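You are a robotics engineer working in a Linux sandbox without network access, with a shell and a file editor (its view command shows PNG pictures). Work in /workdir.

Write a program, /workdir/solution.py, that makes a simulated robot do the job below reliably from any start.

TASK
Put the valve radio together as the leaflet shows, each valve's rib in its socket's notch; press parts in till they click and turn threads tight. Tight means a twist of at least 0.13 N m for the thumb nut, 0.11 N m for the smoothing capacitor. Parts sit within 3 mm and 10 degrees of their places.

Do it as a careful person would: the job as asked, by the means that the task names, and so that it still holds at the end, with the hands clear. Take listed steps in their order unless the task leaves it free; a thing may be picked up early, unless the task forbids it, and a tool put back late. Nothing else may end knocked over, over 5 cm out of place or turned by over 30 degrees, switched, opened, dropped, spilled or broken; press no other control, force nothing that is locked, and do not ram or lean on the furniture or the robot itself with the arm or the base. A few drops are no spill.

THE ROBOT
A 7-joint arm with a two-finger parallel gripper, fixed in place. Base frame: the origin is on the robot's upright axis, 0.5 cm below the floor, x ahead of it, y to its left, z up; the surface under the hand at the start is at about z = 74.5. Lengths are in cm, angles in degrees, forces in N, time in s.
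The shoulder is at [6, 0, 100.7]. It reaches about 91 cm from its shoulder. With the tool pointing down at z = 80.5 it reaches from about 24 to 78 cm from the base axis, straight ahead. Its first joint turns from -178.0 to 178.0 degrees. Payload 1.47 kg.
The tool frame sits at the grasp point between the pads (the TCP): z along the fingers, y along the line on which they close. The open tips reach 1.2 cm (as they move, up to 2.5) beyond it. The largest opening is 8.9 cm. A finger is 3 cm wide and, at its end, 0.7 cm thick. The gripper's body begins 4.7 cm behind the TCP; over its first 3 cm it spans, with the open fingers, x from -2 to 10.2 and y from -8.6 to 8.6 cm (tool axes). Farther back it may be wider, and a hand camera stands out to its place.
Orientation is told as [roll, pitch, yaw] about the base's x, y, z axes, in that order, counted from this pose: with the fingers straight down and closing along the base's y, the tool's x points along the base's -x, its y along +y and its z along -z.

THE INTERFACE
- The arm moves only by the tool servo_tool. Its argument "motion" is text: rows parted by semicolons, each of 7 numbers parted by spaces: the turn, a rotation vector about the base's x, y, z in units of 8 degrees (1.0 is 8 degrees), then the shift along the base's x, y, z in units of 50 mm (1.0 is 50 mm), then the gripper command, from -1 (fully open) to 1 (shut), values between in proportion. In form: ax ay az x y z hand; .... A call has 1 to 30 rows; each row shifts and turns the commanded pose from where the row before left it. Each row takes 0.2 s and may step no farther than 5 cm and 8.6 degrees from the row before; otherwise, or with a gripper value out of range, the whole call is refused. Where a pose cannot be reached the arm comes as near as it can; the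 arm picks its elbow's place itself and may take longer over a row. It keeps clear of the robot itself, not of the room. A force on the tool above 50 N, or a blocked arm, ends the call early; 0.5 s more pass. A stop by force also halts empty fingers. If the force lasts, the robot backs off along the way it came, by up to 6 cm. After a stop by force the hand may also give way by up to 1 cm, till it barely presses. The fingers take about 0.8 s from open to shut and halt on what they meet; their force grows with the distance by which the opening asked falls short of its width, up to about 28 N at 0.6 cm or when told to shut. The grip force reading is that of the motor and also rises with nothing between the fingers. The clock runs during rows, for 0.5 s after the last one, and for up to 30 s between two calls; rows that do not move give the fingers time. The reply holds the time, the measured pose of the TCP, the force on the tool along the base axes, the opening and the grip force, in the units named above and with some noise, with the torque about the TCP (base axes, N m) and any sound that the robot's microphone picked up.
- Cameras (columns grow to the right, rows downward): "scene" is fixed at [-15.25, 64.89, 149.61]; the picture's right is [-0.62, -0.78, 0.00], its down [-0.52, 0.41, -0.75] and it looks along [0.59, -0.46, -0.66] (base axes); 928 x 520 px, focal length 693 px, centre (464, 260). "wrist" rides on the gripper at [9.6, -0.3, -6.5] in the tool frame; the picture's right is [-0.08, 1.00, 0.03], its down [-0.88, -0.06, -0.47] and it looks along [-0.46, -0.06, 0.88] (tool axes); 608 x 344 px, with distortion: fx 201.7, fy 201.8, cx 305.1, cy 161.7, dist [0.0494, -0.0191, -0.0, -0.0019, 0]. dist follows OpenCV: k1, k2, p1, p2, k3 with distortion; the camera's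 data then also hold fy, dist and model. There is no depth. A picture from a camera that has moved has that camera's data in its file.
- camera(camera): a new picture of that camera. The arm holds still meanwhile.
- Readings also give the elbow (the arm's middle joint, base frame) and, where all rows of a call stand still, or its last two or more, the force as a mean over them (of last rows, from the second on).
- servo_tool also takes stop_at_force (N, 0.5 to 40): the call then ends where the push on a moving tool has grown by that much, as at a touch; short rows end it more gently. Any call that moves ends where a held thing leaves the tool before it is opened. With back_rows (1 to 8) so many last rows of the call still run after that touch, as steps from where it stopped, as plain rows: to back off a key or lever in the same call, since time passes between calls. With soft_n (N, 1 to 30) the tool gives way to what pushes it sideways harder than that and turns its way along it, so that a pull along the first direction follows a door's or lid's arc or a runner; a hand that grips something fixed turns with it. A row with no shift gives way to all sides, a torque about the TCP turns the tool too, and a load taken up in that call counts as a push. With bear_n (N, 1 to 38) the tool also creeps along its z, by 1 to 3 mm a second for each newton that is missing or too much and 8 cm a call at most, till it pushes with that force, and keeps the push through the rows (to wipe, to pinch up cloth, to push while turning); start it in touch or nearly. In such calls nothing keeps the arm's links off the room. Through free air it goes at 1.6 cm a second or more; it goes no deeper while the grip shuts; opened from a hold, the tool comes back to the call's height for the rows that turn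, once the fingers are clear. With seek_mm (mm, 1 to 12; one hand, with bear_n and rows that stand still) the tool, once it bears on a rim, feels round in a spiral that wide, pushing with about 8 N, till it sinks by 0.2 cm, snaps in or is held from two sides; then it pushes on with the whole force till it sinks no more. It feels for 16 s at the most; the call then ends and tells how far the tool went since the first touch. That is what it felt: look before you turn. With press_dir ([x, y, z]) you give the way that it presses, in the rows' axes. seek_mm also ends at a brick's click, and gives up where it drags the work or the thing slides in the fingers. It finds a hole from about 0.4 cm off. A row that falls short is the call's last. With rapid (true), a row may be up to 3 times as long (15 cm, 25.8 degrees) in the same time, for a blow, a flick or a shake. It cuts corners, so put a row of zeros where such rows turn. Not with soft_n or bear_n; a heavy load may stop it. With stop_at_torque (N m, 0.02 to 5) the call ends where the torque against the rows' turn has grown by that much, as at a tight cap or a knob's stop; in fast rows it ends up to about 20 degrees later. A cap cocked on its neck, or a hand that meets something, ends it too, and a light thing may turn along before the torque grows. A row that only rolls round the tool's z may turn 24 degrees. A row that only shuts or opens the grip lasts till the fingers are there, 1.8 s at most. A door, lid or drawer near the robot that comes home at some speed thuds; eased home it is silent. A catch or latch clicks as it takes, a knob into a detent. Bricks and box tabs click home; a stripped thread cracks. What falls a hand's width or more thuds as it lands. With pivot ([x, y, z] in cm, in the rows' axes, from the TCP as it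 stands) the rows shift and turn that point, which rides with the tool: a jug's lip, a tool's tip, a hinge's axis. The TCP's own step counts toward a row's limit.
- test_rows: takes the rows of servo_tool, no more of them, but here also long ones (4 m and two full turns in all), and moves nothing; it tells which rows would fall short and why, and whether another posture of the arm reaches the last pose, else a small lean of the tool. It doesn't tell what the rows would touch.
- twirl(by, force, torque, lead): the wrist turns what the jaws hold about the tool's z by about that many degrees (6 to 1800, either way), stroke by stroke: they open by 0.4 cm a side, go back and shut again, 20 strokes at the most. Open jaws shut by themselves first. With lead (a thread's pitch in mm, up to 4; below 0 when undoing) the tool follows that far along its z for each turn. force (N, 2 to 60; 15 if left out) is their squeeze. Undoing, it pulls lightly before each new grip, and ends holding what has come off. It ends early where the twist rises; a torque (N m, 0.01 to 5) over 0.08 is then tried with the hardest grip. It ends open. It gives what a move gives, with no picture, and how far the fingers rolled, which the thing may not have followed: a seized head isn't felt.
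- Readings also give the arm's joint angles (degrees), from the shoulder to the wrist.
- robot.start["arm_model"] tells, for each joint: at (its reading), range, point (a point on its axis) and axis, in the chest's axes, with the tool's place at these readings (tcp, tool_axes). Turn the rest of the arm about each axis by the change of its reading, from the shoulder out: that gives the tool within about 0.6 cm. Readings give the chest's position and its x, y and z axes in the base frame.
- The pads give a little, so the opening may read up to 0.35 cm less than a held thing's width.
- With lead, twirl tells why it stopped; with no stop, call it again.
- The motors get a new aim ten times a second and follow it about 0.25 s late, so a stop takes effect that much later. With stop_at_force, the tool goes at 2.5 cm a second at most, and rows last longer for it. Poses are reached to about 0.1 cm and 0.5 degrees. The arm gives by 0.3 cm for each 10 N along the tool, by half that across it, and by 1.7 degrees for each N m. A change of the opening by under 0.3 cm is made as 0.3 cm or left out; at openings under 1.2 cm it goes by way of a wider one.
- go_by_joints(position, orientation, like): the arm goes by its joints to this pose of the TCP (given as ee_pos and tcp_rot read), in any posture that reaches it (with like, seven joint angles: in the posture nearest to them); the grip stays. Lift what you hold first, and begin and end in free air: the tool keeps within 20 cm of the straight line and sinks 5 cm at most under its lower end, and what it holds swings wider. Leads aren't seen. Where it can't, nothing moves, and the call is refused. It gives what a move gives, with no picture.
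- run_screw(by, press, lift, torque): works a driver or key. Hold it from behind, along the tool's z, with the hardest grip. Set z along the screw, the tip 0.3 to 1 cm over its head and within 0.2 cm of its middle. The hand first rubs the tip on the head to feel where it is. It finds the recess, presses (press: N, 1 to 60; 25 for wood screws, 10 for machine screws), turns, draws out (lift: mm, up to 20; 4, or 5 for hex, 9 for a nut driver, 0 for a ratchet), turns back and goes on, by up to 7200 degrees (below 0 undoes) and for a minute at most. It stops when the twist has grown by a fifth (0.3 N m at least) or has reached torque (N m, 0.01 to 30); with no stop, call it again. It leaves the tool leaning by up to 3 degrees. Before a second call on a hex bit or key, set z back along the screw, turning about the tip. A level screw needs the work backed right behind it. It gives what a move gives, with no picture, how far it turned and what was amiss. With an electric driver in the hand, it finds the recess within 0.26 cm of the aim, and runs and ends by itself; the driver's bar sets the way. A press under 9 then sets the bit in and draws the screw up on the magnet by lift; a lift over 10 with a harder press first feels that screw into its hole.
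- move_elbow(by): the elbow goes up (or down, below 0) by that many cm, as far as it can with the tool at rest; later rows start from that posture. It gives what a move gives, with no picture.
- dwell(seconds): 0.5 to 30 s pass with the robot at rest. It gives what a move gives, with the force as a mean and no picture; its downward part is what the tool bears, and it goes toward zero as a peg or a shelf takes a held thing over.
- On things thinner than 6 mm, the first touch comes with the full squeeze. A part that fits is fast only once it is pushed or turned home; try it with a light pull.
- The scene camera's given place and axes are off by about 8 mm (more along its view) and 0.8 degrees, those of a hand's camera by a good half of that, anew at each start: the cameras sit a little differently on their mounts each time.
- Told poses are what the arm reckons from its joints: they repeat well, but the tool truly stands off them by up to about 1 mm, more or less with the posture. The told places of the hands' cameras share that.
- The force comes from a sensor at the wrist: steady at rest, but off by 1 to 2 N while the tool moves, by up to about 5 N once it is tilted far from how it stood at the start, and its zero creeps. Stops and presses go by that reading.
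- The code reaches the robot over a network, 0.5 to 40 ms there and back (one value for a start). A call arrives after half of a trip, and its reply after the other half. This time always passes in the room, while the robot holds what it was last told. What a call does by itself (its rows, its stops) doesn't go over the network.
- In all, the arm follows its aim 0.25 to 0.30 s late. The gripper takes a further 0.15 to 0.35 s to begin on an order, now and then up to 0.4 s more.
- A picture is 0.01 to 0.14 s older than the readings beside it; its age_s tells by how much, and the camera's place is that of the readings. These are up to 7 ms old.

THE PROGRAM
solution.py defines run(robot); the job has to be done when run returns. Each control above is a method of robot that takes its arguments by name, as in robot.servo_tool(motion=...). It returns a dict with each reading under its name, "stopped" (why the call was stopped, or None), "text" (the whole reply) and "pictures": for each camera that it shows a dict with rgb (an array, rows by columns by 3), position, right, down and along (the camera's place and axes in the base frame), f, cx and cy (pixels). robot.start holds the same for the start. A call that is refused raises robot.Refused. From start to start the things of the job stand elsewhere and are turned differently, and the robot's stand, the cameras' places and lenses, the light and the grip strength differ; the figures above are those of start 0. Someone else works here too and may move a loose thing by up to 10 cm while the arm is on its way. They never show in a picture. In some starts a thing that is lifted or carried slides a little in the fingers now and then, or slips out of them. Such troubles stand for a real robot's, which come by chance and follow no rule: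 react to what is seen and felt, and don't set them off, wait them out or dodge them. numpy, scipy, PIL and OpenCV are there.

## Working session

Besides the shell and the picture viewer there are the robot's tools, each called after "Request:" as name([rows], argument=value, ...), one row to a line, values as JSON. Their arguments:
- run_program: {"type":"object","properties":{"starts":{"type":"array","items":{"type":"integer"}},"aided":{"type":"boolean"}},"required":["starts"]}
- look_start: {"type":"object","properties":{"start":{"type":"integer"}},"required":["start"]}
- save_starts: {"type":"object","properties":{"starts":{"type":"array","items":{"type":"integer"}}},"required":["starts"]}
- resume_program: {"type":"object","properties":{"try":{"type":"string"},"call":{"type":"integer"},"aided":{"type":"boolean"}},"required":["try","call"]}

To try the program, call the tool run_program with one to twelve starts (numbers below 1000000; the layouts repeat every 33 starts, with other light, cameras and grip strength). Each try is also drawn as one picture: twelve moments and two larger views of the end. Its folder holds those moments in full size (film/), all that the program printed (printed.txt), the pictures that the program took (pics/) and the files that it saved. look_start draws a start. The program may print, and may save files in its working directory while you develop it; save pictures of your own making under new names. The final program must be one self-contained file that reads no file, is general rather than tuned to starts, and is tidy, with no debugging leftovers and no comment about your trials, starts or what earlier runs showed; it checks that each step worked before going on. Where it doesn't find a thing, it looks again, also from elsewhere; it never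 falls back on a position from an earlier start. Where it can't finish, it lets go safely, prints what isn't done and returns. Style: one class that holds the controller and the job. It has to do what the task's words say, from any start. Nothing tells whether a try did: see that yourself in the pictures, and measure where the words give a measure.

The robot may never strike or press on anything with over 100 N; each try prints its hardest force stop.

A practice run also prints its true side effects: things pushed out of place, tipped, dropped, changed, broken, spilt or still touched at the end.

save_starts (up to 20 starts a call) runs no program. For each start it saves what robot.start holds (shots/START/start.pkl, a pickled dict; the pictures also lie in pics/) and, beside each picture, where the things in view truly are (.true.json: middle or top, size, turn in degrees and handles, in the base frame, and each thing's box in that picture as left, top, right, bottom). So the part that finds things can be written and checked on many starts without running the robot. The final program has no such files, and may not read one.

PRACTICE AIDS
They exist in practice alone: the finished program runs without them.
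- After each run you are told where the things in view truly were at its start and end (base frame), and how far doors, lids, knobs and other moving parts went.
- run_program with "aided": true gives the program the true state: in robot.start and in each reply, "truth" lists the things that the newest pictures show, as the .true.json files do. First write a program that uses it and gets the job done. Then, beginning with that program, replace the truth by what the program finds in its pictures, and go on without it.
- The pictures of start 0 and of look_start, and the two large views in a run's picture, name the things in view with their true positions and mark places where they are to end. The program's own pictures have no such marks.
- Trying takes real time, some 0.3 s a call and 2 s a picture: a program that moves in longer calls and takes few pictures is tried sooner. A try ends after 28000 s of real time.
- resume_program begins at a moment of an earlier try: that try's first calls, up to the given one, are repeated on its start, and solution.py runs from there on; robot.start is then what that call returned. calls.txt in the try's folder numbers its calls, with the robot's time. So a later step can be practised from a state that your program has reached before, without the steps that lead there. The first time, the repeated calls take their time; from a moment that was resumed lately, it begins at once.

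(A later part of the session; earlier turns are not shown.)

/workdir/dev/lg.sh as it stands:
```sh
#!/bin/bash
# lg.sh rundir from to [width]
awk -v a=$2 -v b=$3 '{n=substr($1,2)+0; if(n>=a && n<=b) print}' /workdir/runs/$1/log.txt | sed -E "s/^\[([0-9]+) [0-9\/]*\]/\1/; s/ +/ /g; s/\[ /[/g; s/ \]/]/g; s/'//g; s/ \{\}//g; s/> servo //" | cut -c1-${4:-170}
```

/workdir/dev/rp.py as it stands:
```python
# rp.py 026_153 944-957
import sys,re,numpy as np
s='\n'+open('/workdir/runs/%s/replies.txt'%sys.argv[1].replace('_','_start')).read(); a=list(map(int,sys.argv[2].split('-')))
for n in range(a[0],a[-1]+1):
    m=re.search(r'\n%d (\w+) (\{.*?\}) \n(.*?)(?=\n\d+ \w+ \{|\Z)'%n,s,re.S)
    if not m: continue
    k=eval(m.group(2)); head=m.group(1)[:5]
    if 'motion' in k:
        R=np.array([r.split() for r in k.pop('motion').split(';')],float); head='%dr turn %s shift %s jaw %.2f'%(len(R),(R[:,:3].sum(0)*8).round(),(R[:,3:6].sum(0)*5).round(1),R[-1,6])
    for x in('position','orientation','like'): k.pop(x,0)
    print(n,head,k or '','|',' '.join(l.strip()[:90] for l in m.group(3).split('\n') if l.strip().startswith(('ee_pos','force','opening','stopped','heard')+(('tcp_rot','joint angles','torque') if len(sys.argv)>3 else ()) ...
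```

```bash
cd /workdir && cat src/f_motion.py; cat dev/lib.py dev/sum.py dev/ed.py build.sh
```

```text
# ---------------------------------------------------------------- the job

class RadioBuilder:
    """Holds the controller and the job. A step that goes wrong raises RuntimeError."""

    def __init__(self, robot):
        self.robot, self.state = robot, robot.start
        self.arm = arm_of(robot.start)
        self.shoulder = self.arm.points[0]
        self.lens = lens_of(robot.start["pictures"]["wrist"])
        self.eye_told = inv(self.tool) @ self.camera_pose(robot.start["pictures"]["wrist"])
        self.eye_fix = np.eye(4)
        self.gain = np.ones(3, np.float32)
        self.palette = palette_of(COLOURS)
        self.table, self.scale, self.unknown_height = 74.5, 0.975, 30.0
        self.things, self.held, self.width = [], None, WIDEST
        self.aim, self.sounds = self.tool, ""
        self.setbacks, self.dice = 0, np.random.default_rng(0)
        self.bound_for, self.failures = self.tool, []
        self.lost, self.blanks, self.doubts = None, [], []
        self.felt_offset = 0.0  # how much higher things are felt than they are seen

    # ---- readings

    @property
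    def tool(self):
        pose = shift(self.state["ee_pos"])
        pose[:3, :3] = Rotation.from_euler("xyz", self.state["tcp_rot"], degrees=True).as_matrix()
        return pose @ DOWN

    @property
    def joints(self):
        return np.array(self.state["joint angles"], float)

    @property
    def eye(self):
        return self.eye_told @ self.eye_fix

    @staticmethod
    def camera_pose(data):
        pose = shift(data["position"])
        pose[:3, :3] = np.c_[data["right"], data["down"], data["along"]]
        return pose

    # ---- planning

    def room(self, points, sizes, ignore=(), slack=0.0):
        """The least room that rows of balls have; the table may be nearer by the slack."""
        gaps = points[..., 2] - sizes - self.table - self.unknown_height + slack
        low, high = points.min((0, 1)) - 10, points.max((0, 1)) + 10
        for thing in self.things:
            model = MODELS[thing.kind]
            middle = apply(thing.pose, model.middle * self.scale)
            far = norm(middle - np.clip(middle, low, high)) > norm(model.high - model.middle)
            if not (far or thing is self.held or any(thing is other for other in ignore)):
                local = apply(inv(thing.pose @ grow(self.scale)), points)
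                gaps = np.minimum(gaps, gap_to(model, local, sizes / self.scale) * self.scale)
        return gaps.min(1)

    def hand_room(self, poses, width=None, ignore=(), slack=0.0):
        """The room round the hand at poses; all but the fingers' ends are given some to spare."""
        balls = hand_balls(self.width if width is None else width, self.eye[:3, 3])
        points = balls[:, :3] @ poses[:, :3, :3].swapaxes(1, 2) + poses[:, None, :3, 3]
        sizes = balls[:, 3] + 0.3 * (balls[:, 3] > 1.2)
        column = norm(points[..., :2] - self.shoulder[:2]) - sizes - 9.5
        return np.minimum(self.room(points, sizes, ignore, slack), column.min(1))

    def load_room(self, poses, slack):
        if self.held is None:
            return np.full(len(poses), np.inf)
        points = MODELS[self.held.kind].points
        points = apply(self.held.grip, points[::len(points) // 70 + 1] * self.scale)
        points = points @ poses[:, :3, :3].swapaxes(1, 2) + poses[:, None, :3, 3]
        return self.room(points, 0.0, slack=slack)

    def arm_room(self, joints):
        return self.room(*arm_balls(self.arm, joints)) - 1.0

    def body_room(self, poses, joints, slack=0.0):
        return np.min([self.hand_room(poses, slack=slack), self.load_room(poses, slack),
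                       self.arm_room(joints)], 0)

    def choose(self, poses, costs, room_of, need, wish=1.5, back=0.0, most_roll=180.0):
        """The cheapest of the tool's poses that has room and is within reach, or None.

        The arm must also be able to draw back from it by as much as is asked. After setbacks
        the choice is varied, so that what failed is not simply done again.
        """
        costs = costs + 0.3 * self.setbacks * self.dice.random(len(costs))
        for failed in self.failures:
            alike = np.abs(np.sum(poses[:, :3, 1:3] * failed[:3, 1:3], 1)).min(1) > 0.95
            costs = costs + 2.0 * (alike & (distance(poses, failed) < 6))
        best, order = None, np.argsort(costs)
        for first in range(0, len(order), 150):
            batch = order[first:first + 150]
            if costs[batch[0]] >= (best.cost if best else np.inf):
                break
            room = room_of(poses[batch])
            batch, room = batch[room > need], room[room > need]
            if not len(batch):
                continue
            joints, reached = inverse(self.arm, poses[batch])
            if back:
                reached &= inverse(self.arm, poses[batch] @ shift(-back * Z), joints)[1]
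            reached &= (self.arm_room(joints) > 0.5) & (np.abs(joints[:, 6]) < most_roll)
            total = costs[batch] + strain(joints) + np.abs(joints - self.joints).max(1) / 300
            total += np.where(reached, 2 * np.clip((wish - room) / (wish - need), 0, 1) ** 2, np.inf)
            at = total.argmin()
            if total[at] < (best.cost if best else np.inf):
                best = Record(index=batch[at], pose=poses[batch[at]], joints=joints[at], cost=total[at])
        return best

    # ---- moving

    def command(self, control, **arguments):
        """Runs one of the robot's controls; tells why it was stopped, if it was."""
        try:
            self.state = getattr(self.robot, control)(**arguments)
        except self.robot.Refused as refusal:
            raise RuntimeError(f"{control} was refused: {refusal}") from refusal
        self.aim = self.tool
        self.sounds += str(self.state.get("heard") or "")
        return self.state["stopped"]

    def run_rows(self, rows, jaw=None, **options):
        """Sends rows of turn (degrees) and shift (cm); tells why they stopped, if they did."""
        jaw = (1.0 if self.held else 1 - 2 * self.width / WIDEST) if jaw is None else jaw
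        aim = self.aim
        for first in range(0, len(rows), 30):
            text = "; ".join(" ".join(f"{value:.5f}" for value in (*row[:3] / 8, *row[3:] / 5, jaw))
                             for row in rows[first:first + 30])
            if self.command("servo_tool", motion=text, **options):
                return self.state["stopped"]
        for row in rows:
            aim = shift(row[3:]) @ turned(aim, row[:3])
        # Rows count from the commanded pose, round which the readings scatter.
        if distance(aim, self.tool) < 0.2 and norm(turn_between(aim, self.tool)) < 1:
            self.aim = blend(aim, self.tool, 0.3)
        return None

    def stay(self, count=1, **options):
        return self.run_rows([np.zeros(6)] * count, **options)

    def rows_through(self, goals, step=4.0, swing=8.0):
        rows = []
        for a, b in zip([self.aim] + goals, goals):
            whole = np.r_[turn_between(a, b), (b - a)[:3, 3]]
            count = int(max(norm(whole[:3]) / swing, norm(whole[3:]) / step)) + 1
            rows += [whole / count] * count
        return rows

    def glide(self, *goals, step=4.0):
        """Moves in straight lines through free air."""
        if self.run_rows(self.rows_through(list(goals), step)):
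            raise RuntimeError(f"a move was stopped: {self.state['stopped']}")
        if distance(goals[-1], self.tool) > 1.0 or norm(turn_between(goals[-1], self.tool)) > 4:
            raise RuntimeError("a move fell short")

    def lack_of_room(self, joints):
        """How much room a way through these postures lacks. Away from its ends it is to pass
        over whatever may stand on the table."""
        poses = forward(self.arm, joints)[0]
        room = self.body_room(poses, joints)
        need = np.min([room[end] - 0.25 + distance(poses, poses[end]) / 12 for end in (0, -1)], 0)
        lack = (np.minimum(need, 1.8) - room).max()
        abroad = np.min([norm((poses - poses[end])[:, :2, 3]) for end in (0, -1)], 0) > 9
        if abroad.any() and lack < 1:
            slack = min(0.0, self.unknown_height - 7)
            return max(lack, -self.body_room(poses[abroad], joints[abroad], slack).min())
        return lack

    def raised(self, pose, height):
        """The pose lifted till the hand and its load are that high over the table."""
        lowest = (apply(pose, hand_balls(self.width, self.eye[:3, 3])[:, :3])[:, 2] - 1.5).min()
        if self.held:
            points = apply(pose @ self.held.grip, MODELS[self.held.kind].points * self.scale)
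            lowest = min(lowest, points[:, 2].min())
        rise = max(0.0, self.table + height - lowest)
        out = (pose[:3, 3] - 24.7 * pose[:3, 2] - self.shoulder) * (1, 1, 0)
        return shift(rise * (Z - 0.3 * (norm(out) > 62) * unit(out))) @ pose

    def lifts(self, pose, joints):
        """Postures, from low to high, by way of which the arm can come to a pose or leave it."""
        poses = np.array([pose @ shift(-6 * Z), *(self.raised(pose, up) for up in (9, 14, 20, 28))])
        postures, reached = inverse(self.arm, poses, joints)
        reared = [joints - (0, angle, 0, 0, 0, 0, 0) for angle in (10, 22, 40)
                  if joints[1] - angle > -40]
        return [joints, *postures[reached], *reared, np.r_[joints[0], 0, 0, 95, joints[4:]]]

    def swing(self, a, b):
        """Goes from one posture to another, in parts if the tool would swing wide or sag."""
        poses = forward(self.arm, np.linspace(a, b, int(norm(a - b) / 12) + 3))[0]
        places = poses[:, :3, 3]
        if np.abs(a - b).max() < 0.5:
            return
        if self.held:
            self.glide(*poses[1:])
        elif (norm(places - np.linspace(places[0], places[-1], len(places))).max() > 13
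              or places[:, 2].min() < places[[0, -1], 2].min() - 3):
            self.swing(a, (a + b) / 2)
            self.swing((a + b) / 2, b)
        else:
            angles = Rotation.from_matrix((poses[-1] @ DOWN)[:3, :3]).as_euler("xyz", degrees=True)
            try:
                self.command("go_by_joints", position=places[-1].tolist(),
                             orientation=angles.tolist(), like=b.tolist())
            except RuntimeError:
                self.glide(*poses[1:])
            if self.state["stopped"]:
                raise RuntimeError(f"a move was stopped: {self.state['stopped']}")
        if np.abs(self.joints - b)[3:].max() > 15: log("POSTURE", b, self.joints)  #dev

    def level_ways(self, goal, joints):
        """Ways, from low to high, that rise, go across and come down: their poses and postures."""
        shares = np.linspace(0, 1, int(norm(joints - self.joints) / 12) + 2)
        swung = forward(self.arm, np.linspace(self.joints, joints, len(shares)))[0]
        for height, bulge in itertools.product((0, 8, 11, 14, 17), (0, 1)):
            a, b = self.raised(self.tool, height), self.raised(goal, height)
            bow = (swung - np.linspace(swung[0], swung[-1], len(shares)))[:, :3, 3] * (1, 1, 0)
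            across = swung.copy()
            across[:, :3, 3] = np.linspace(a, b, len(shares))[:, :3, 3] + bulge * bow
            poses = np.array([self.tool, a, *across[1:-1], b, goal])
            seeds = self.joints + np.outer([0, *shares, 1], joints - self.joints)
            postures, reached = inverse(self.arm, poses, seeds)
            if reached[1:].all() and np.abs(postures - seeds).max() < 40:
                yield list(poses[1:]), postures

    def joint_ways(self, goal, joints):
        """Ways, the shortest first, from posture to posture."""
        routes = np.array([(self.joints, a, b, joints) for a, b in itertools.product(
            self.lifts(self.tool, self.joints), self.lifts(goal, joints))])
        for route in routes[np.argsort(norm(np.diff(routes, axis=1)).sum(1))]:
            yield None, route

    def travel(self, goal, joints):
        """Takes the tool to a pose in free air, in about that posture. A load is carried low."""
        self.bound_for, joints = goal, inverse(self.arm, goal[None], joints)[0][0]
        ways, change, best = self.joint_ways(goal, joints), np.abs(joints - self.joints), (1.0,)
        if self.held or (change.max() < 75 and change[2] < 15):
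            ways = itertools.chain(self.level_ways(goal, joints), ways)
        for poses, route in ways:
            lack = self.lack_of_room(np.concatenate([np.linspace(a, b, int(norm(a - b) / 3) + 2)
                                                     for a, b in zip(route, route[1:])]))
            best = (lack, poses, route) if lack < best[0] else best
            if lack < 0:
                break
        if len(best) == 1:
            raise RuntimeError("there is no free way for the arm")
        if best[0] > 0: log("TIGHT WAY", best[0])  #dev
        _, poses, route = best
        if poses:
            self.glide(*poses)
        else:
            for a, b in zip(route, route[1:]):
                self.swing(a, b)

    # ---- looking

    def snap(self):
        """A picture of the hand camera, with a mask of what the fingers leave open."""
        data = self.robot.camera(camera="wrist")["pictures"]["wrist"]
        picture = Record(lens=self.lens, rgb=data["rgb"], told=self.camera_pose(data),
                         hand=hand_model(self.state["opening"]))
        return self.develop(picture)

    def develop(self, picture):
        """Applies the camera's mount and colour cast, and notes how high what hides the table is."""
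        picture.pose = picture.told @ self.eye_fix
        picture.image = true_colours(picture.rgb, self.gain)
        scene = [(picture.hand, inv(self.eye))] + [self.shown(picture, thing) for thing in self.things
                                                   if thing.kind in ("chassis", "leaflet")]
        rays = self.lens.rays.reshape(-1, 3)
        depth, _, owner = cast(scene, rays)
        heights = apply(picture.pose, rays * np.minimum(depth, 999)[:, None])[:, 2]
        cover = np.float32(np.select([owner < 0, owner == 0], [0, 9999], heights))
        cover = cv2.resize(cover.reshape(self.lens.rays.shape[:2]), self.lens.size)
        picture.cover = np.pad(cover[2:-2, 2:-2], 2, constant_values=9999)
        return picture

    def shown(self, picture, thing):
        return MODELS[thing.kind], inv(picture.pose) @ thing.pose @ grow(self.scale)

    def viewpoint(self, target, away, bearing=0.0, slant=0.0, spin=None):
        """A pose for looking at a point from about that distance, bearing and slant, or None."""
        more, swerve, tilt, roll = combos((0, 3, 7, 12), (0, -18, 18, -36, 36),
                                          (0, -18, 18, -36, 36), range(0, 360, 30))
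        cameras = (shift(target) @ turn(Z, bearing) @ turn(Y, slant + tilt) @ turn(X, swerve)
                   @ shift((away + more)[:, None] * Z) @ turn(Z, roll) @ DOWN @ turn(X, -5))
        poses = cameras @ inv(self.eye)
        costs = more / 5 + np.hypot(swerve, tilt) / 20 + (lean(-poses[:, :3, 2]) / 60) ** 2
        if spin is not None:
            costs += np.abs(wrap(heading(poses[:, :3, 0]) - spin)) / 60
        return self.choose(poses, costs, self.hand_room, 1.5, 2.4)

    def look_from(self, viewpoint):
        if viewpoint is None:
            raise RuntimeError("there is no place to look from")
        self.travel(viewpoint.pose, viewpoint.joints)
        self.stay()
        return self.snap()

    def look_at(self, *view):
        return self.look_from(self.viewpoint(*view))

    def looks(self, views):
        """The pictures from those of the views that are within reach."""
        return list(map(self.look_from, filter(None, itertools.starmap(self.viewpoint, views))))

    def around(self, picture, thing):
        """What may hide a thing in a picture, or lie behind it."""
        others = [other for other in self.things if other is not thing and other is not self.held
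                  and norm(self.middle(other) - thing.pose[:3, 3]) < 40]
        scene = [self.shown(picture, other) for other in others]
        if self.held and self.held is not thing:
            scene.append((MODELS[self.held.kind], inv(self.eye) @ self.held.grip @ grow(self.scale)))
        return scene + [(picture.hand, inv(self.eye))]

import glob, pickle, json, os, sys, time
sys.path.insert(0,'/workdir/dev'); os.chdir('/workdir')
from mont import mont
_src=''.join(open(f).read() for f in sorted(glob.glob('/workdir/src/[a-z]_*.py')))
open('/tmp/all_src.py','w').write(_src)
exec(compile(_src,'/tmp/all_src.py','exec'))
np.set_printoptions(precision=2,suppress=True,linewidth=170)
def gam(im,g=0.7): return (255*(np.clip(im,0,255)/255.)**g).astype(np.uint8)
def draw_fit(p,e,sc=3,box=None,pose=None):
    px=e.pixels if pose is None else project(p.lens,apply(pose,e.points))
    if box is None:
        c=(px.min(0)+px.max(0))/2; h=max((px.max(0)-px.min(0)).max()/2+8,15); box=(c[0]-h,c[1]-h,2*h,2*h); sc=sc*100/(2*h)
    M=np.array([[sc,0,-box[0]*sc],[0,sc,-box[1]*sc]],float)
    im=cv2.warpAffine(gam(p.image),M,(int(round(box[2]*sc)),int(round(box[3]*sc))),flags=cv2.INTER_CUBIC)
    for a,b,w,n in zip(px,e.found,e.weight,e.across):
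        good=w>0.3 and abs((a-b)@n)<1
        cv2.circle(im,tuple(np.round((M@[*a,1])*4).astype(int)),4,(0,255,0) if good else (255,0,255),-1,cv2.LINE_AA,2)
    return im
def load_run(d, names=("high","fronts","close","low"), state="state"):
    b=RadioBuilder.__new__(RadioBuilder); b.__dict__.update(pickle.load(open(d+'/%s.pkl'%state,'rb')))
    b.palette=palette_of(np.vstack([b.palette.colours[0],COLOURS[1:]]))
    if not any(t.kind=='wall' for t in b.things): b.things[1:1]=[Record(kind='wall',pose=b.things[0].pose@turn(Z,a)) for a in (-15,15)]
    if not hasattr(b,'sheet'):
        b.things=[t for t in b.things if t.kind!='leaflet']; F=pickle.load(open(d+'/fronts.pkl','rb')); rest=b.things[3:]; b.things=b.things[:3]
        for p in F: p.lens=b.lens; b.develop(p)
        b.place_leaflet(F,1.0); b.things+=rest
    b.fixed=b.things[1:5]; b.blanks=[]; b.__dict__.setdefault("setbacks",0)
    P={}; b.chart=likeness_chart(b.palette.colours[0])
    for n in names:
        P[n]=pickle.load(open(d+'/'+n+'.pkl','rb'))
        for p in P[n]: p.lens=b.lens; b.develop(p)
    b.chart=likeness_chart(b.palette.colours[0]); return b,P
def survey_dirs():
    out={}
    for d in sorted(glob.glob('runs/*_start*')):
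        if os.path.exists(d+'/low.pkl') and os.path.exists(d+'/state.pkl'): out[int(d.split('start')[1])]=d
    return dict(sorted(out.items()))

NAMES={'round shield':'shield','dial plate':'dial','grey radio valve':'grey','red radio valve':'red','gold radio valve':'gold','clear radio valve':'clear','square coil can':'can','cream knob':'knob','thumb nut':'nut','smoothing capacitor':'capacitor','voltage link':'plug','cartridge fuse':'fuse','parts block':'block','radio chassis':'chassis'}
def truth_of(s):
    out=[]
    for f in glob.glob('shots/%d/pics/*.true.json'%(s%33)):
        for t in json.load(open(f))['things']:
            t['kind']=NAMES.get(t['name'],t['name'])
            if not any(t['centre']==o['centre'] for o in out): out.append(t)
    return out

def load23():
    d='runs/007_start23'; C=pickle.load(open(d+'/calib.pkl','rb')); P={}
    class Rb: start=pickle.load(open('shots/23/start.pkl','rb'))
    b=RadioBuilder(Rb); b.gain=np.float32([1,1.03,1.12])*0.85; b.scale=.94; b.table=73.6; b.unknown_height=0
    b.palette=palette_of(np.vstack([(165,160,160),COLOURS[1:]]))
    b.chassis=Record(kind='chassis',pose=shift([41,30.6,73.6])@turn(Z,-59.4)); b.things=[b.chassis]
    for k in C:
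        w=pickle.load(open(f'{d}/{k}.pkl','rb'))['pictures']['wrist']
        P[k]=b.develop(Record(lens=b.lens,rgb=w['rgb'],told=b.camera_pose(w),hand=hand_model(8.9)))
    ch=[p for k,p in P.items() if k[:2]=='ch']; b.calibrate(ch,(8,5,3,2))
    for p in P.values(): b.develop(p)
    b.leaflet=Record(kind='leaflet',pose=b.chassis.pose@shift(60*Y)@turn(X,60)); b.plan=level_grid((41,30),75,.5,b.table); b.inland=b.plan[...,0]*0+9
    b.chart=likeness_chart(b.palette.colours[0]); return b,P

def state_at(run,n,pre='s'):
    d='runs/'+run; f=[f for f in sorted(glob.glob(d+'/%s[0-9]*.pkl'%pre)) if int(f[-8:-4])<=n][-1]
    return load_run(d,(),f.split('/')[-1][:-4])[0]
def pic_at(b,run,n):
    w=pickle.load(open('runs/%s/p%04d.pkl'%(run,n),'rb'))
    p=b.develop(Record(lens=b.lens,rgb=w['rgb'],told=w['told'],hand=hand_model(w['opening']))); p.n=n; p.info=w; return p
def pics_in(b,run,a,z): return [pic_at(b,run,int(f[-8:-4])) for f in sorted(glob.glob('runs/%s/p[0-9]*.pkl'%run)) if a<=int(f[-8:-4])<=z]
def crop(p,pt,half,size=240,g=0.7):
    pt=np.asarray(pt,float); q=apply(inv(p.pose),pt); c=project(p.lens,q); h=half*200/q[2]; sc=size/2/h
    M=np.array([[-sc,0,size/2+c[0]*sc],[0,-sc,size/2+c[1]*sc]]); return cv2.warpAffine(gam(p.image,g),M,(size,size),flags=cv2.INTER_CUBIC)
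def reply(run,n):
    import re
    s='\n'+open('runs/%s/replies.txt'%run).read(); blk=s[s.index('\n%d '%n):][:6000]
    return {k:eval(re.search(r'\n ?%s: (\[.*?\]|[-\d.]+)'%k,blk).group(1)) for k in('ee_pos','tcp_rot','force','torque','opening','grasp_force','joint angles')}
def events(run,word):
    import re
    return [(int(m.group(1)),m.group(2)) for m in re.finditer(r'\[(\d+) [\d/]+\] (%s.*)'%word,open('runs/%s/log.txt'%run).read())]
_TR={}
def truth_at(run,n):
    if run not in _TR: _TR[run]=[l.split(' ',1) for l in open('runs/%s/truth.txt'%run)]
    T=eval([r for k,r in _TR[run] if int(k)<=n][-1])
    if isinstance(T,dict): T=[t for v in T.values() for t in (v['things'] if isinstance(v,dict) else v)]
    for t in T: t['kind']=NAMES.get(t['name'],t['name']); t['centre']=np.array(t['centre'])
    return T
def runs(*pats): return [d[5:] for p in pats for d in sorted(glob.glob('runs/%s*'%p))]
def set_things(b,p):
    b.things=[Record(**t.__dict__) for t in p.info['things']]; b.chassis=b.things[0]; b.things=b.things[:1]+b.fixed+[t for t in b.things[1:] if t.kind not in('leaflet','wall')]; b.held=None; b.unknown_height=0
import sys,re,glob
for pat in sys.argv[1:]:
  for d in sorted(glob.glob('/workdir/runs/%s*'%pat)):
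    out=[];done=[]
    for l in open(d+'/log.txt'):
        m=re.match(r'\[(\d+) [\d/]+\] (.*)',l)
        if not m: continue
        n,t=m.groups()
        if t.startswith('TROUBLE dropped'): pass
        elif t.startswith('TROUBLE'):
            msg,tb=t[8:].rsplit(' [(',1); fs=re.findall(r"'(\w+)'",tb)
            msg=re.sub(r'a move was stopped: (stopped in row \d+: )?|; the commanded.*','',msg)
            out.append('%s %s <%s>'%(n,msg[:70],'/'.join([f for f in fs if f not in('mount','glide','make_ready','insert')][-3:])))
        elif t.startswith(('SLID','CRASH','forget','REFUSED','POSTURE','GIVE','TIGHT WAY')): out.append(n+' '+t[:7 if t[0] in 'RPCG' else 24].strip())
        elif t.startswith('DONE'):
            _,k,ok,left=t.split()[:4]; done.append((k,ok=='True' or k in('shield','dial'),float(left)))
    print('==',d.split('/')[-1],len(done),'done',['%s %s %.2f'%x for x in done if not x[1] or abs(x[2])>0.12] or '')
    if out: print('   '+' | '.join(out))
import glob
def rep(old,new,count=1):
    hits=[f for f in glob.glob('/workdir/src/*.py') if old in open(f).read()]
    assert len(hits)==1,(hits,old)
    s=open(hits[0]).read(); assert count==0 or s.count(old)==count,(s.count(old),old)
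    open(hits[0],'w').write(s.replace(old,new))
def fn(name,new):
    """replace a def (function or method) by new text"""
    import re
    hits=[]
    for f in glob.glob('/workdir/src/[a-y]*.py'):
        s=open(f).read(); m=re.search(r'^( *)def %s\('%name,s,re.M)
        if m: hits.append((f,s,m))
    assert len(hits)==1,(name,len(hits))
    f,s,m=hits[0]; ind=len(m.group(1))
    e=re.search(r'\n+(?= {0,%d}\S)|\s*\Z'%ind,s[m.end():])
    end=m.end()+e.start()
    if new.strip(): s=s[:m.start()]+new.strip('\n')+s[end:]
    else: s=s[:m.start()]+s[m.end()+e.end():]
    open(f,'w').write(s)
#!/bin/bash
cd /workdir
if [ "$1" = final ]; then cat src/[a-y]_*.py | grep -v '#dev$' > solution.py; else cat src/[a-z]_*.py $1 > solution.py; fi
python3 -c "exec(open('/workdir/solution.py').read())"
```

```bash
cd /workdir && ls -t dev | head -20; grep -l "pickle\|_pk" dev/*.py | head; f=$(ls -t dev/*.py | xargs grep -l "def run(robot)" | head -1); echo $f; cut -c1-220 $f | head -50; dev/lg.sh 036_start245 835 900 170; cat dev/pv.py
```

```text
lib.py
looks.py
drops.py
exp2.py
seats.py
rp.py
pv.py
fm.py
sum.py
det.py
exp.py
planv.py
hand.py
moves.py
lg.sh
exp_settle.py
diag.py
ed.py
colstats.py
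plans.py
dev/arm0.py
dev/ba.py
dev/base0.py
dev/collect0.py
dev/colstats.py
dev/crop.py
dev/fit23.py
dev/hand.py
dev/lib.py
dev/mont.py
dev/exp_settle.py

def run(robot):
    _LOG[0] = open("log.txt", "w"); _TXT[:] = open("replies.txt", "w"), open("truth.txt", "w"); _B[0] = b = RadioBuilder(_Spy(robot))
    b.glide(shift([0,-15,-8]) @ b.tool)
    b.run_rows([np.zeros(6)]*2)
    o = b.tool; cmd = np.zeros(6)
    def go(rows, tag=""):
        nonlocal cmd
        b.run_rows([np.array(r, float) for r in rows]); cmd = cmd + np.sum(rows, 0)
        log(tag, "cmd", cmd, "err", np.r_[turn_between(o, b.tool), (b.tool - o)[:3, 3]] - cmd)
    zero = np.zeros(6); E = np.eye(6)
    for _ in range(2): go([zero]*2, "zero")
    for ax, st in ((3, .05), (4, .05), (0, .25)):
        for s in (1, 1, 1, 1, -1, -1, -1, -1): go([E[ax]*st*s, zero])
    for ax in (3, 4, 5):
        for s in (1, -1): go([E[ax]*s, zero, -E[ax]*s, zero], "back %d" % ax)
    for k in range(4):
        go([E[3+k%2]*(1 if k<2 else -1), zero, -E[3+k%2]*(1 if k<2 else -1), zero], "back")
        d = np.array([2, 2, 2, .35, .35, .35]); pts = [0*d] + [d * (-0.72)**i for i in range(8)] + [0*d]*2
        go(list(np.diff(pts, axis=0)), "dither")
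835 {bear_n: 24} z 82.80 F [-8.1 -1.5 23.6] T [-0.26 0.49 -0.02] open 1.15 {heard: snap}
835 after bear 24 [-0.02 0.08 -0.16] [-8.1 -1.5 23.6]
836 {bear_n: 1.5} z 82.80 F [1.6 2.3 0.3] T [-0.08 0.21 0.] open 1.15
843 top at 0.07
844 DONE plug True 0.07
850 look dial [(0.64, 0.67, 0)] [68.59 -7.64 76.] 
850 pointer -0.75 0.91 [0.13, 0.68, 0.67]
850 plan dial 0.66 lean 0.0 0.0 to [39.69 22.34 81.53] 0.0
854 last look 0.77 [-0.11 -0.11]
856 lift 0.0 1.8 0.0 0.0
858 z 91.92 F [1.1 0. 0.5] T [0.03 0.18 -0.03] open 0.29 {stopped: stopped in row 13: the held thing left the tool; the commanded pose is now the measured one}
859 TROUBLE a move was stopped: stopped in row 13: the held thing left the tool; the commanded pose is now the measured one [(mount, 2047), (insert, 2025), (travel, 1113)
865 chassis 0.59 0.82 [-0.04 0.] 0.03
874 stock dial 0.6 [46.95 -4.65 75.15] 9.33
880 look dial [(-1.0, 0.54, 9)] [46.99 -4.63 75.12] 
880 pointer 0.55 0.01 [0.63, 0.42, 0.5]
880 plan dial 28.53 lean 6.75 6.75 to [29.05 41.17 76.62] 9.42
884 last look 0.4 [0.02 0.08]
886 lift 6.0 6.0 7.31 1.34
887 z 79.68 F [1.5 -0.3 0.1] T [0.05 0.23 -0.03] open 0.00 {stopped: stopped in row 3: the held thing left the tool; the commanded pose is now the measured one}
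887 TROUBLE a move was stopped: stopped in row 3: the held thing left the tool; the commanded pose is now the measured one [(mount, 2047), (insert, 2020), (make_ready, 18
893 chassis 0.61 0.83 [0.05 -0.01] -0.04
# pv.py cols scale 020_66:935[-940] ...
import sys,glob,cv2,os,pickle,numpy as np; sys.path.insert(0,'/workdir/dev'); os.chdir('/workdir')
from mont import mont
ims=[];L=[]
for a in sys.argv[3:]:
    r,span=a.split(':'); s=list(map(int,span.split('-')))
    for f in sorted(glob.glob('runs/%s/p[0-9]*.pkl'%r.replace('_','_start'))):
        if s[0]<=int(f[-8:-4])<=s[-1]:
            im=np.uint8(255*(pickle.load(open(f,'rb'))['rgb']/255.)**.7); ims.append(cv2.resize(im,None,fx=float(sys.argv[2]),fy=float(sys.argv[2]))); L.append(r[4:]+':'+f[-8:-4])
mont(ims,int(sys.argv[1]),labels=L)
```

```bash
cd /workdir && dev/lg.sh 036_start245 893 935 170; ls runs/036_start245/[st]0[89]*.pkl; grep -n "" runs/036_start245/calls.txt | sed -n '878,882p' | cut -c1-100; rm -f v/m.png; python3 dev/pv.py 2 0.9 036_245:877-910; python3 dev/rp.py 036_245 853-858 | cut -c1-200; ls /tmp/*.py
```

```text
893 chassis 0.61 0.83 [0.05 -0.01] -0.04
908 look dial [(0.39, 0.45, 9)] [45.9 -7.39 74.7] 
908 stock dial 0.45 [45.9 -7.39 74.7] 9.3
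914 look dial [(-1.0, 0.37, 9)] [46.15 -7.18 74.73] 
914 pointer 1.35 0.01 [0.41, 0.52, 0.5]
914 TROUBLE the dials pointer was not seen [(mount, 2047), (insert, 2020), (make_ready, 1876), (read_dial, 1515)]
919 chassis 0.53 0.77 [0. 0.05] -0.16
925 look dial [(0.36, 0.62, 9)] [47.28 -6.27 75.] 
925 pointer -0.85 0.02 [0.58, 0.6, 0.59]
925 plan dial 11.42 lean 9.37 0.0 to [39.7 22.4 81.52] 0.0
929 last look 0.67 [0.07 0.03]
931 lift 9.0 4.0 8.0 0.0
runs/036_start245/s0817.pkl
runs/036_start245/s0850.pkl
runs/036_start245/s0880.pkl
runs/036_start245/s0925.pkl
runs/036_start245/s0961.pkl
runs/036_start245/t0859.pkl
runs/036_start245/t0887.pkl
runs/036_start245/t0914.pkl
878:878 1457.0 s go_by_joints
879:879 1457.8 s servo_tool
880:880 1457.8 s camera
881:881 1464.4 s servo_tool
882:882 1467.8 s servo_tool
853 1r turn [0. 0. 0.] shift [0. 0. 0.] jaw -0.32  | ee_pos: [68.61, -7.69, 80.82] force: [1.3, -0.1, 0.3] opening: 5.92
855 8r turn [ 0. -0. -0.] shift [ 0.  0. -3.] jaw -0.32 {'stop_at_force': 6.0} | ee_pos: [68.6, -7.72, 77.88] force: [1.1, 0.0, 0.3] opening: 5.92
856 1r turn [0. 0. 0.] shift [0. 0. 0.] jaw 1.00  | ee_pos: [68.6, -7.64, 77.88] force: [1.1, 0.1, 0.2] opening: 4.49
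857 3r turn [0. 0. 0.] shift [0. 0. 3.] jaw 1.00  | ee_pos: [68.65, -7.63, 80.85] force: [1.1, 0.0, -0.5] opening: 4.49
858 19r turn [   0.    0. -114.] shift [-28.9  30.    7.1] jaw 1.00  | ee_pos: [48.64, 11.95, 91.92] force: [1.1, 0.0, 0.5] opening: 0.29 stopped in row 13: the held thing left the tool; the commanded
/tmp/a.py
/tmp/all_src.py
/tmp/e.py
/tmp/t.py
/tmp/t1.py
/tmp/t2.py
/tmp/t3.py
/tmp/t4.py
/tmp/t5.py
/tmp/t6.py
/tmp/t7.py
/tmp/t8.py
/tmp/t9.py
```

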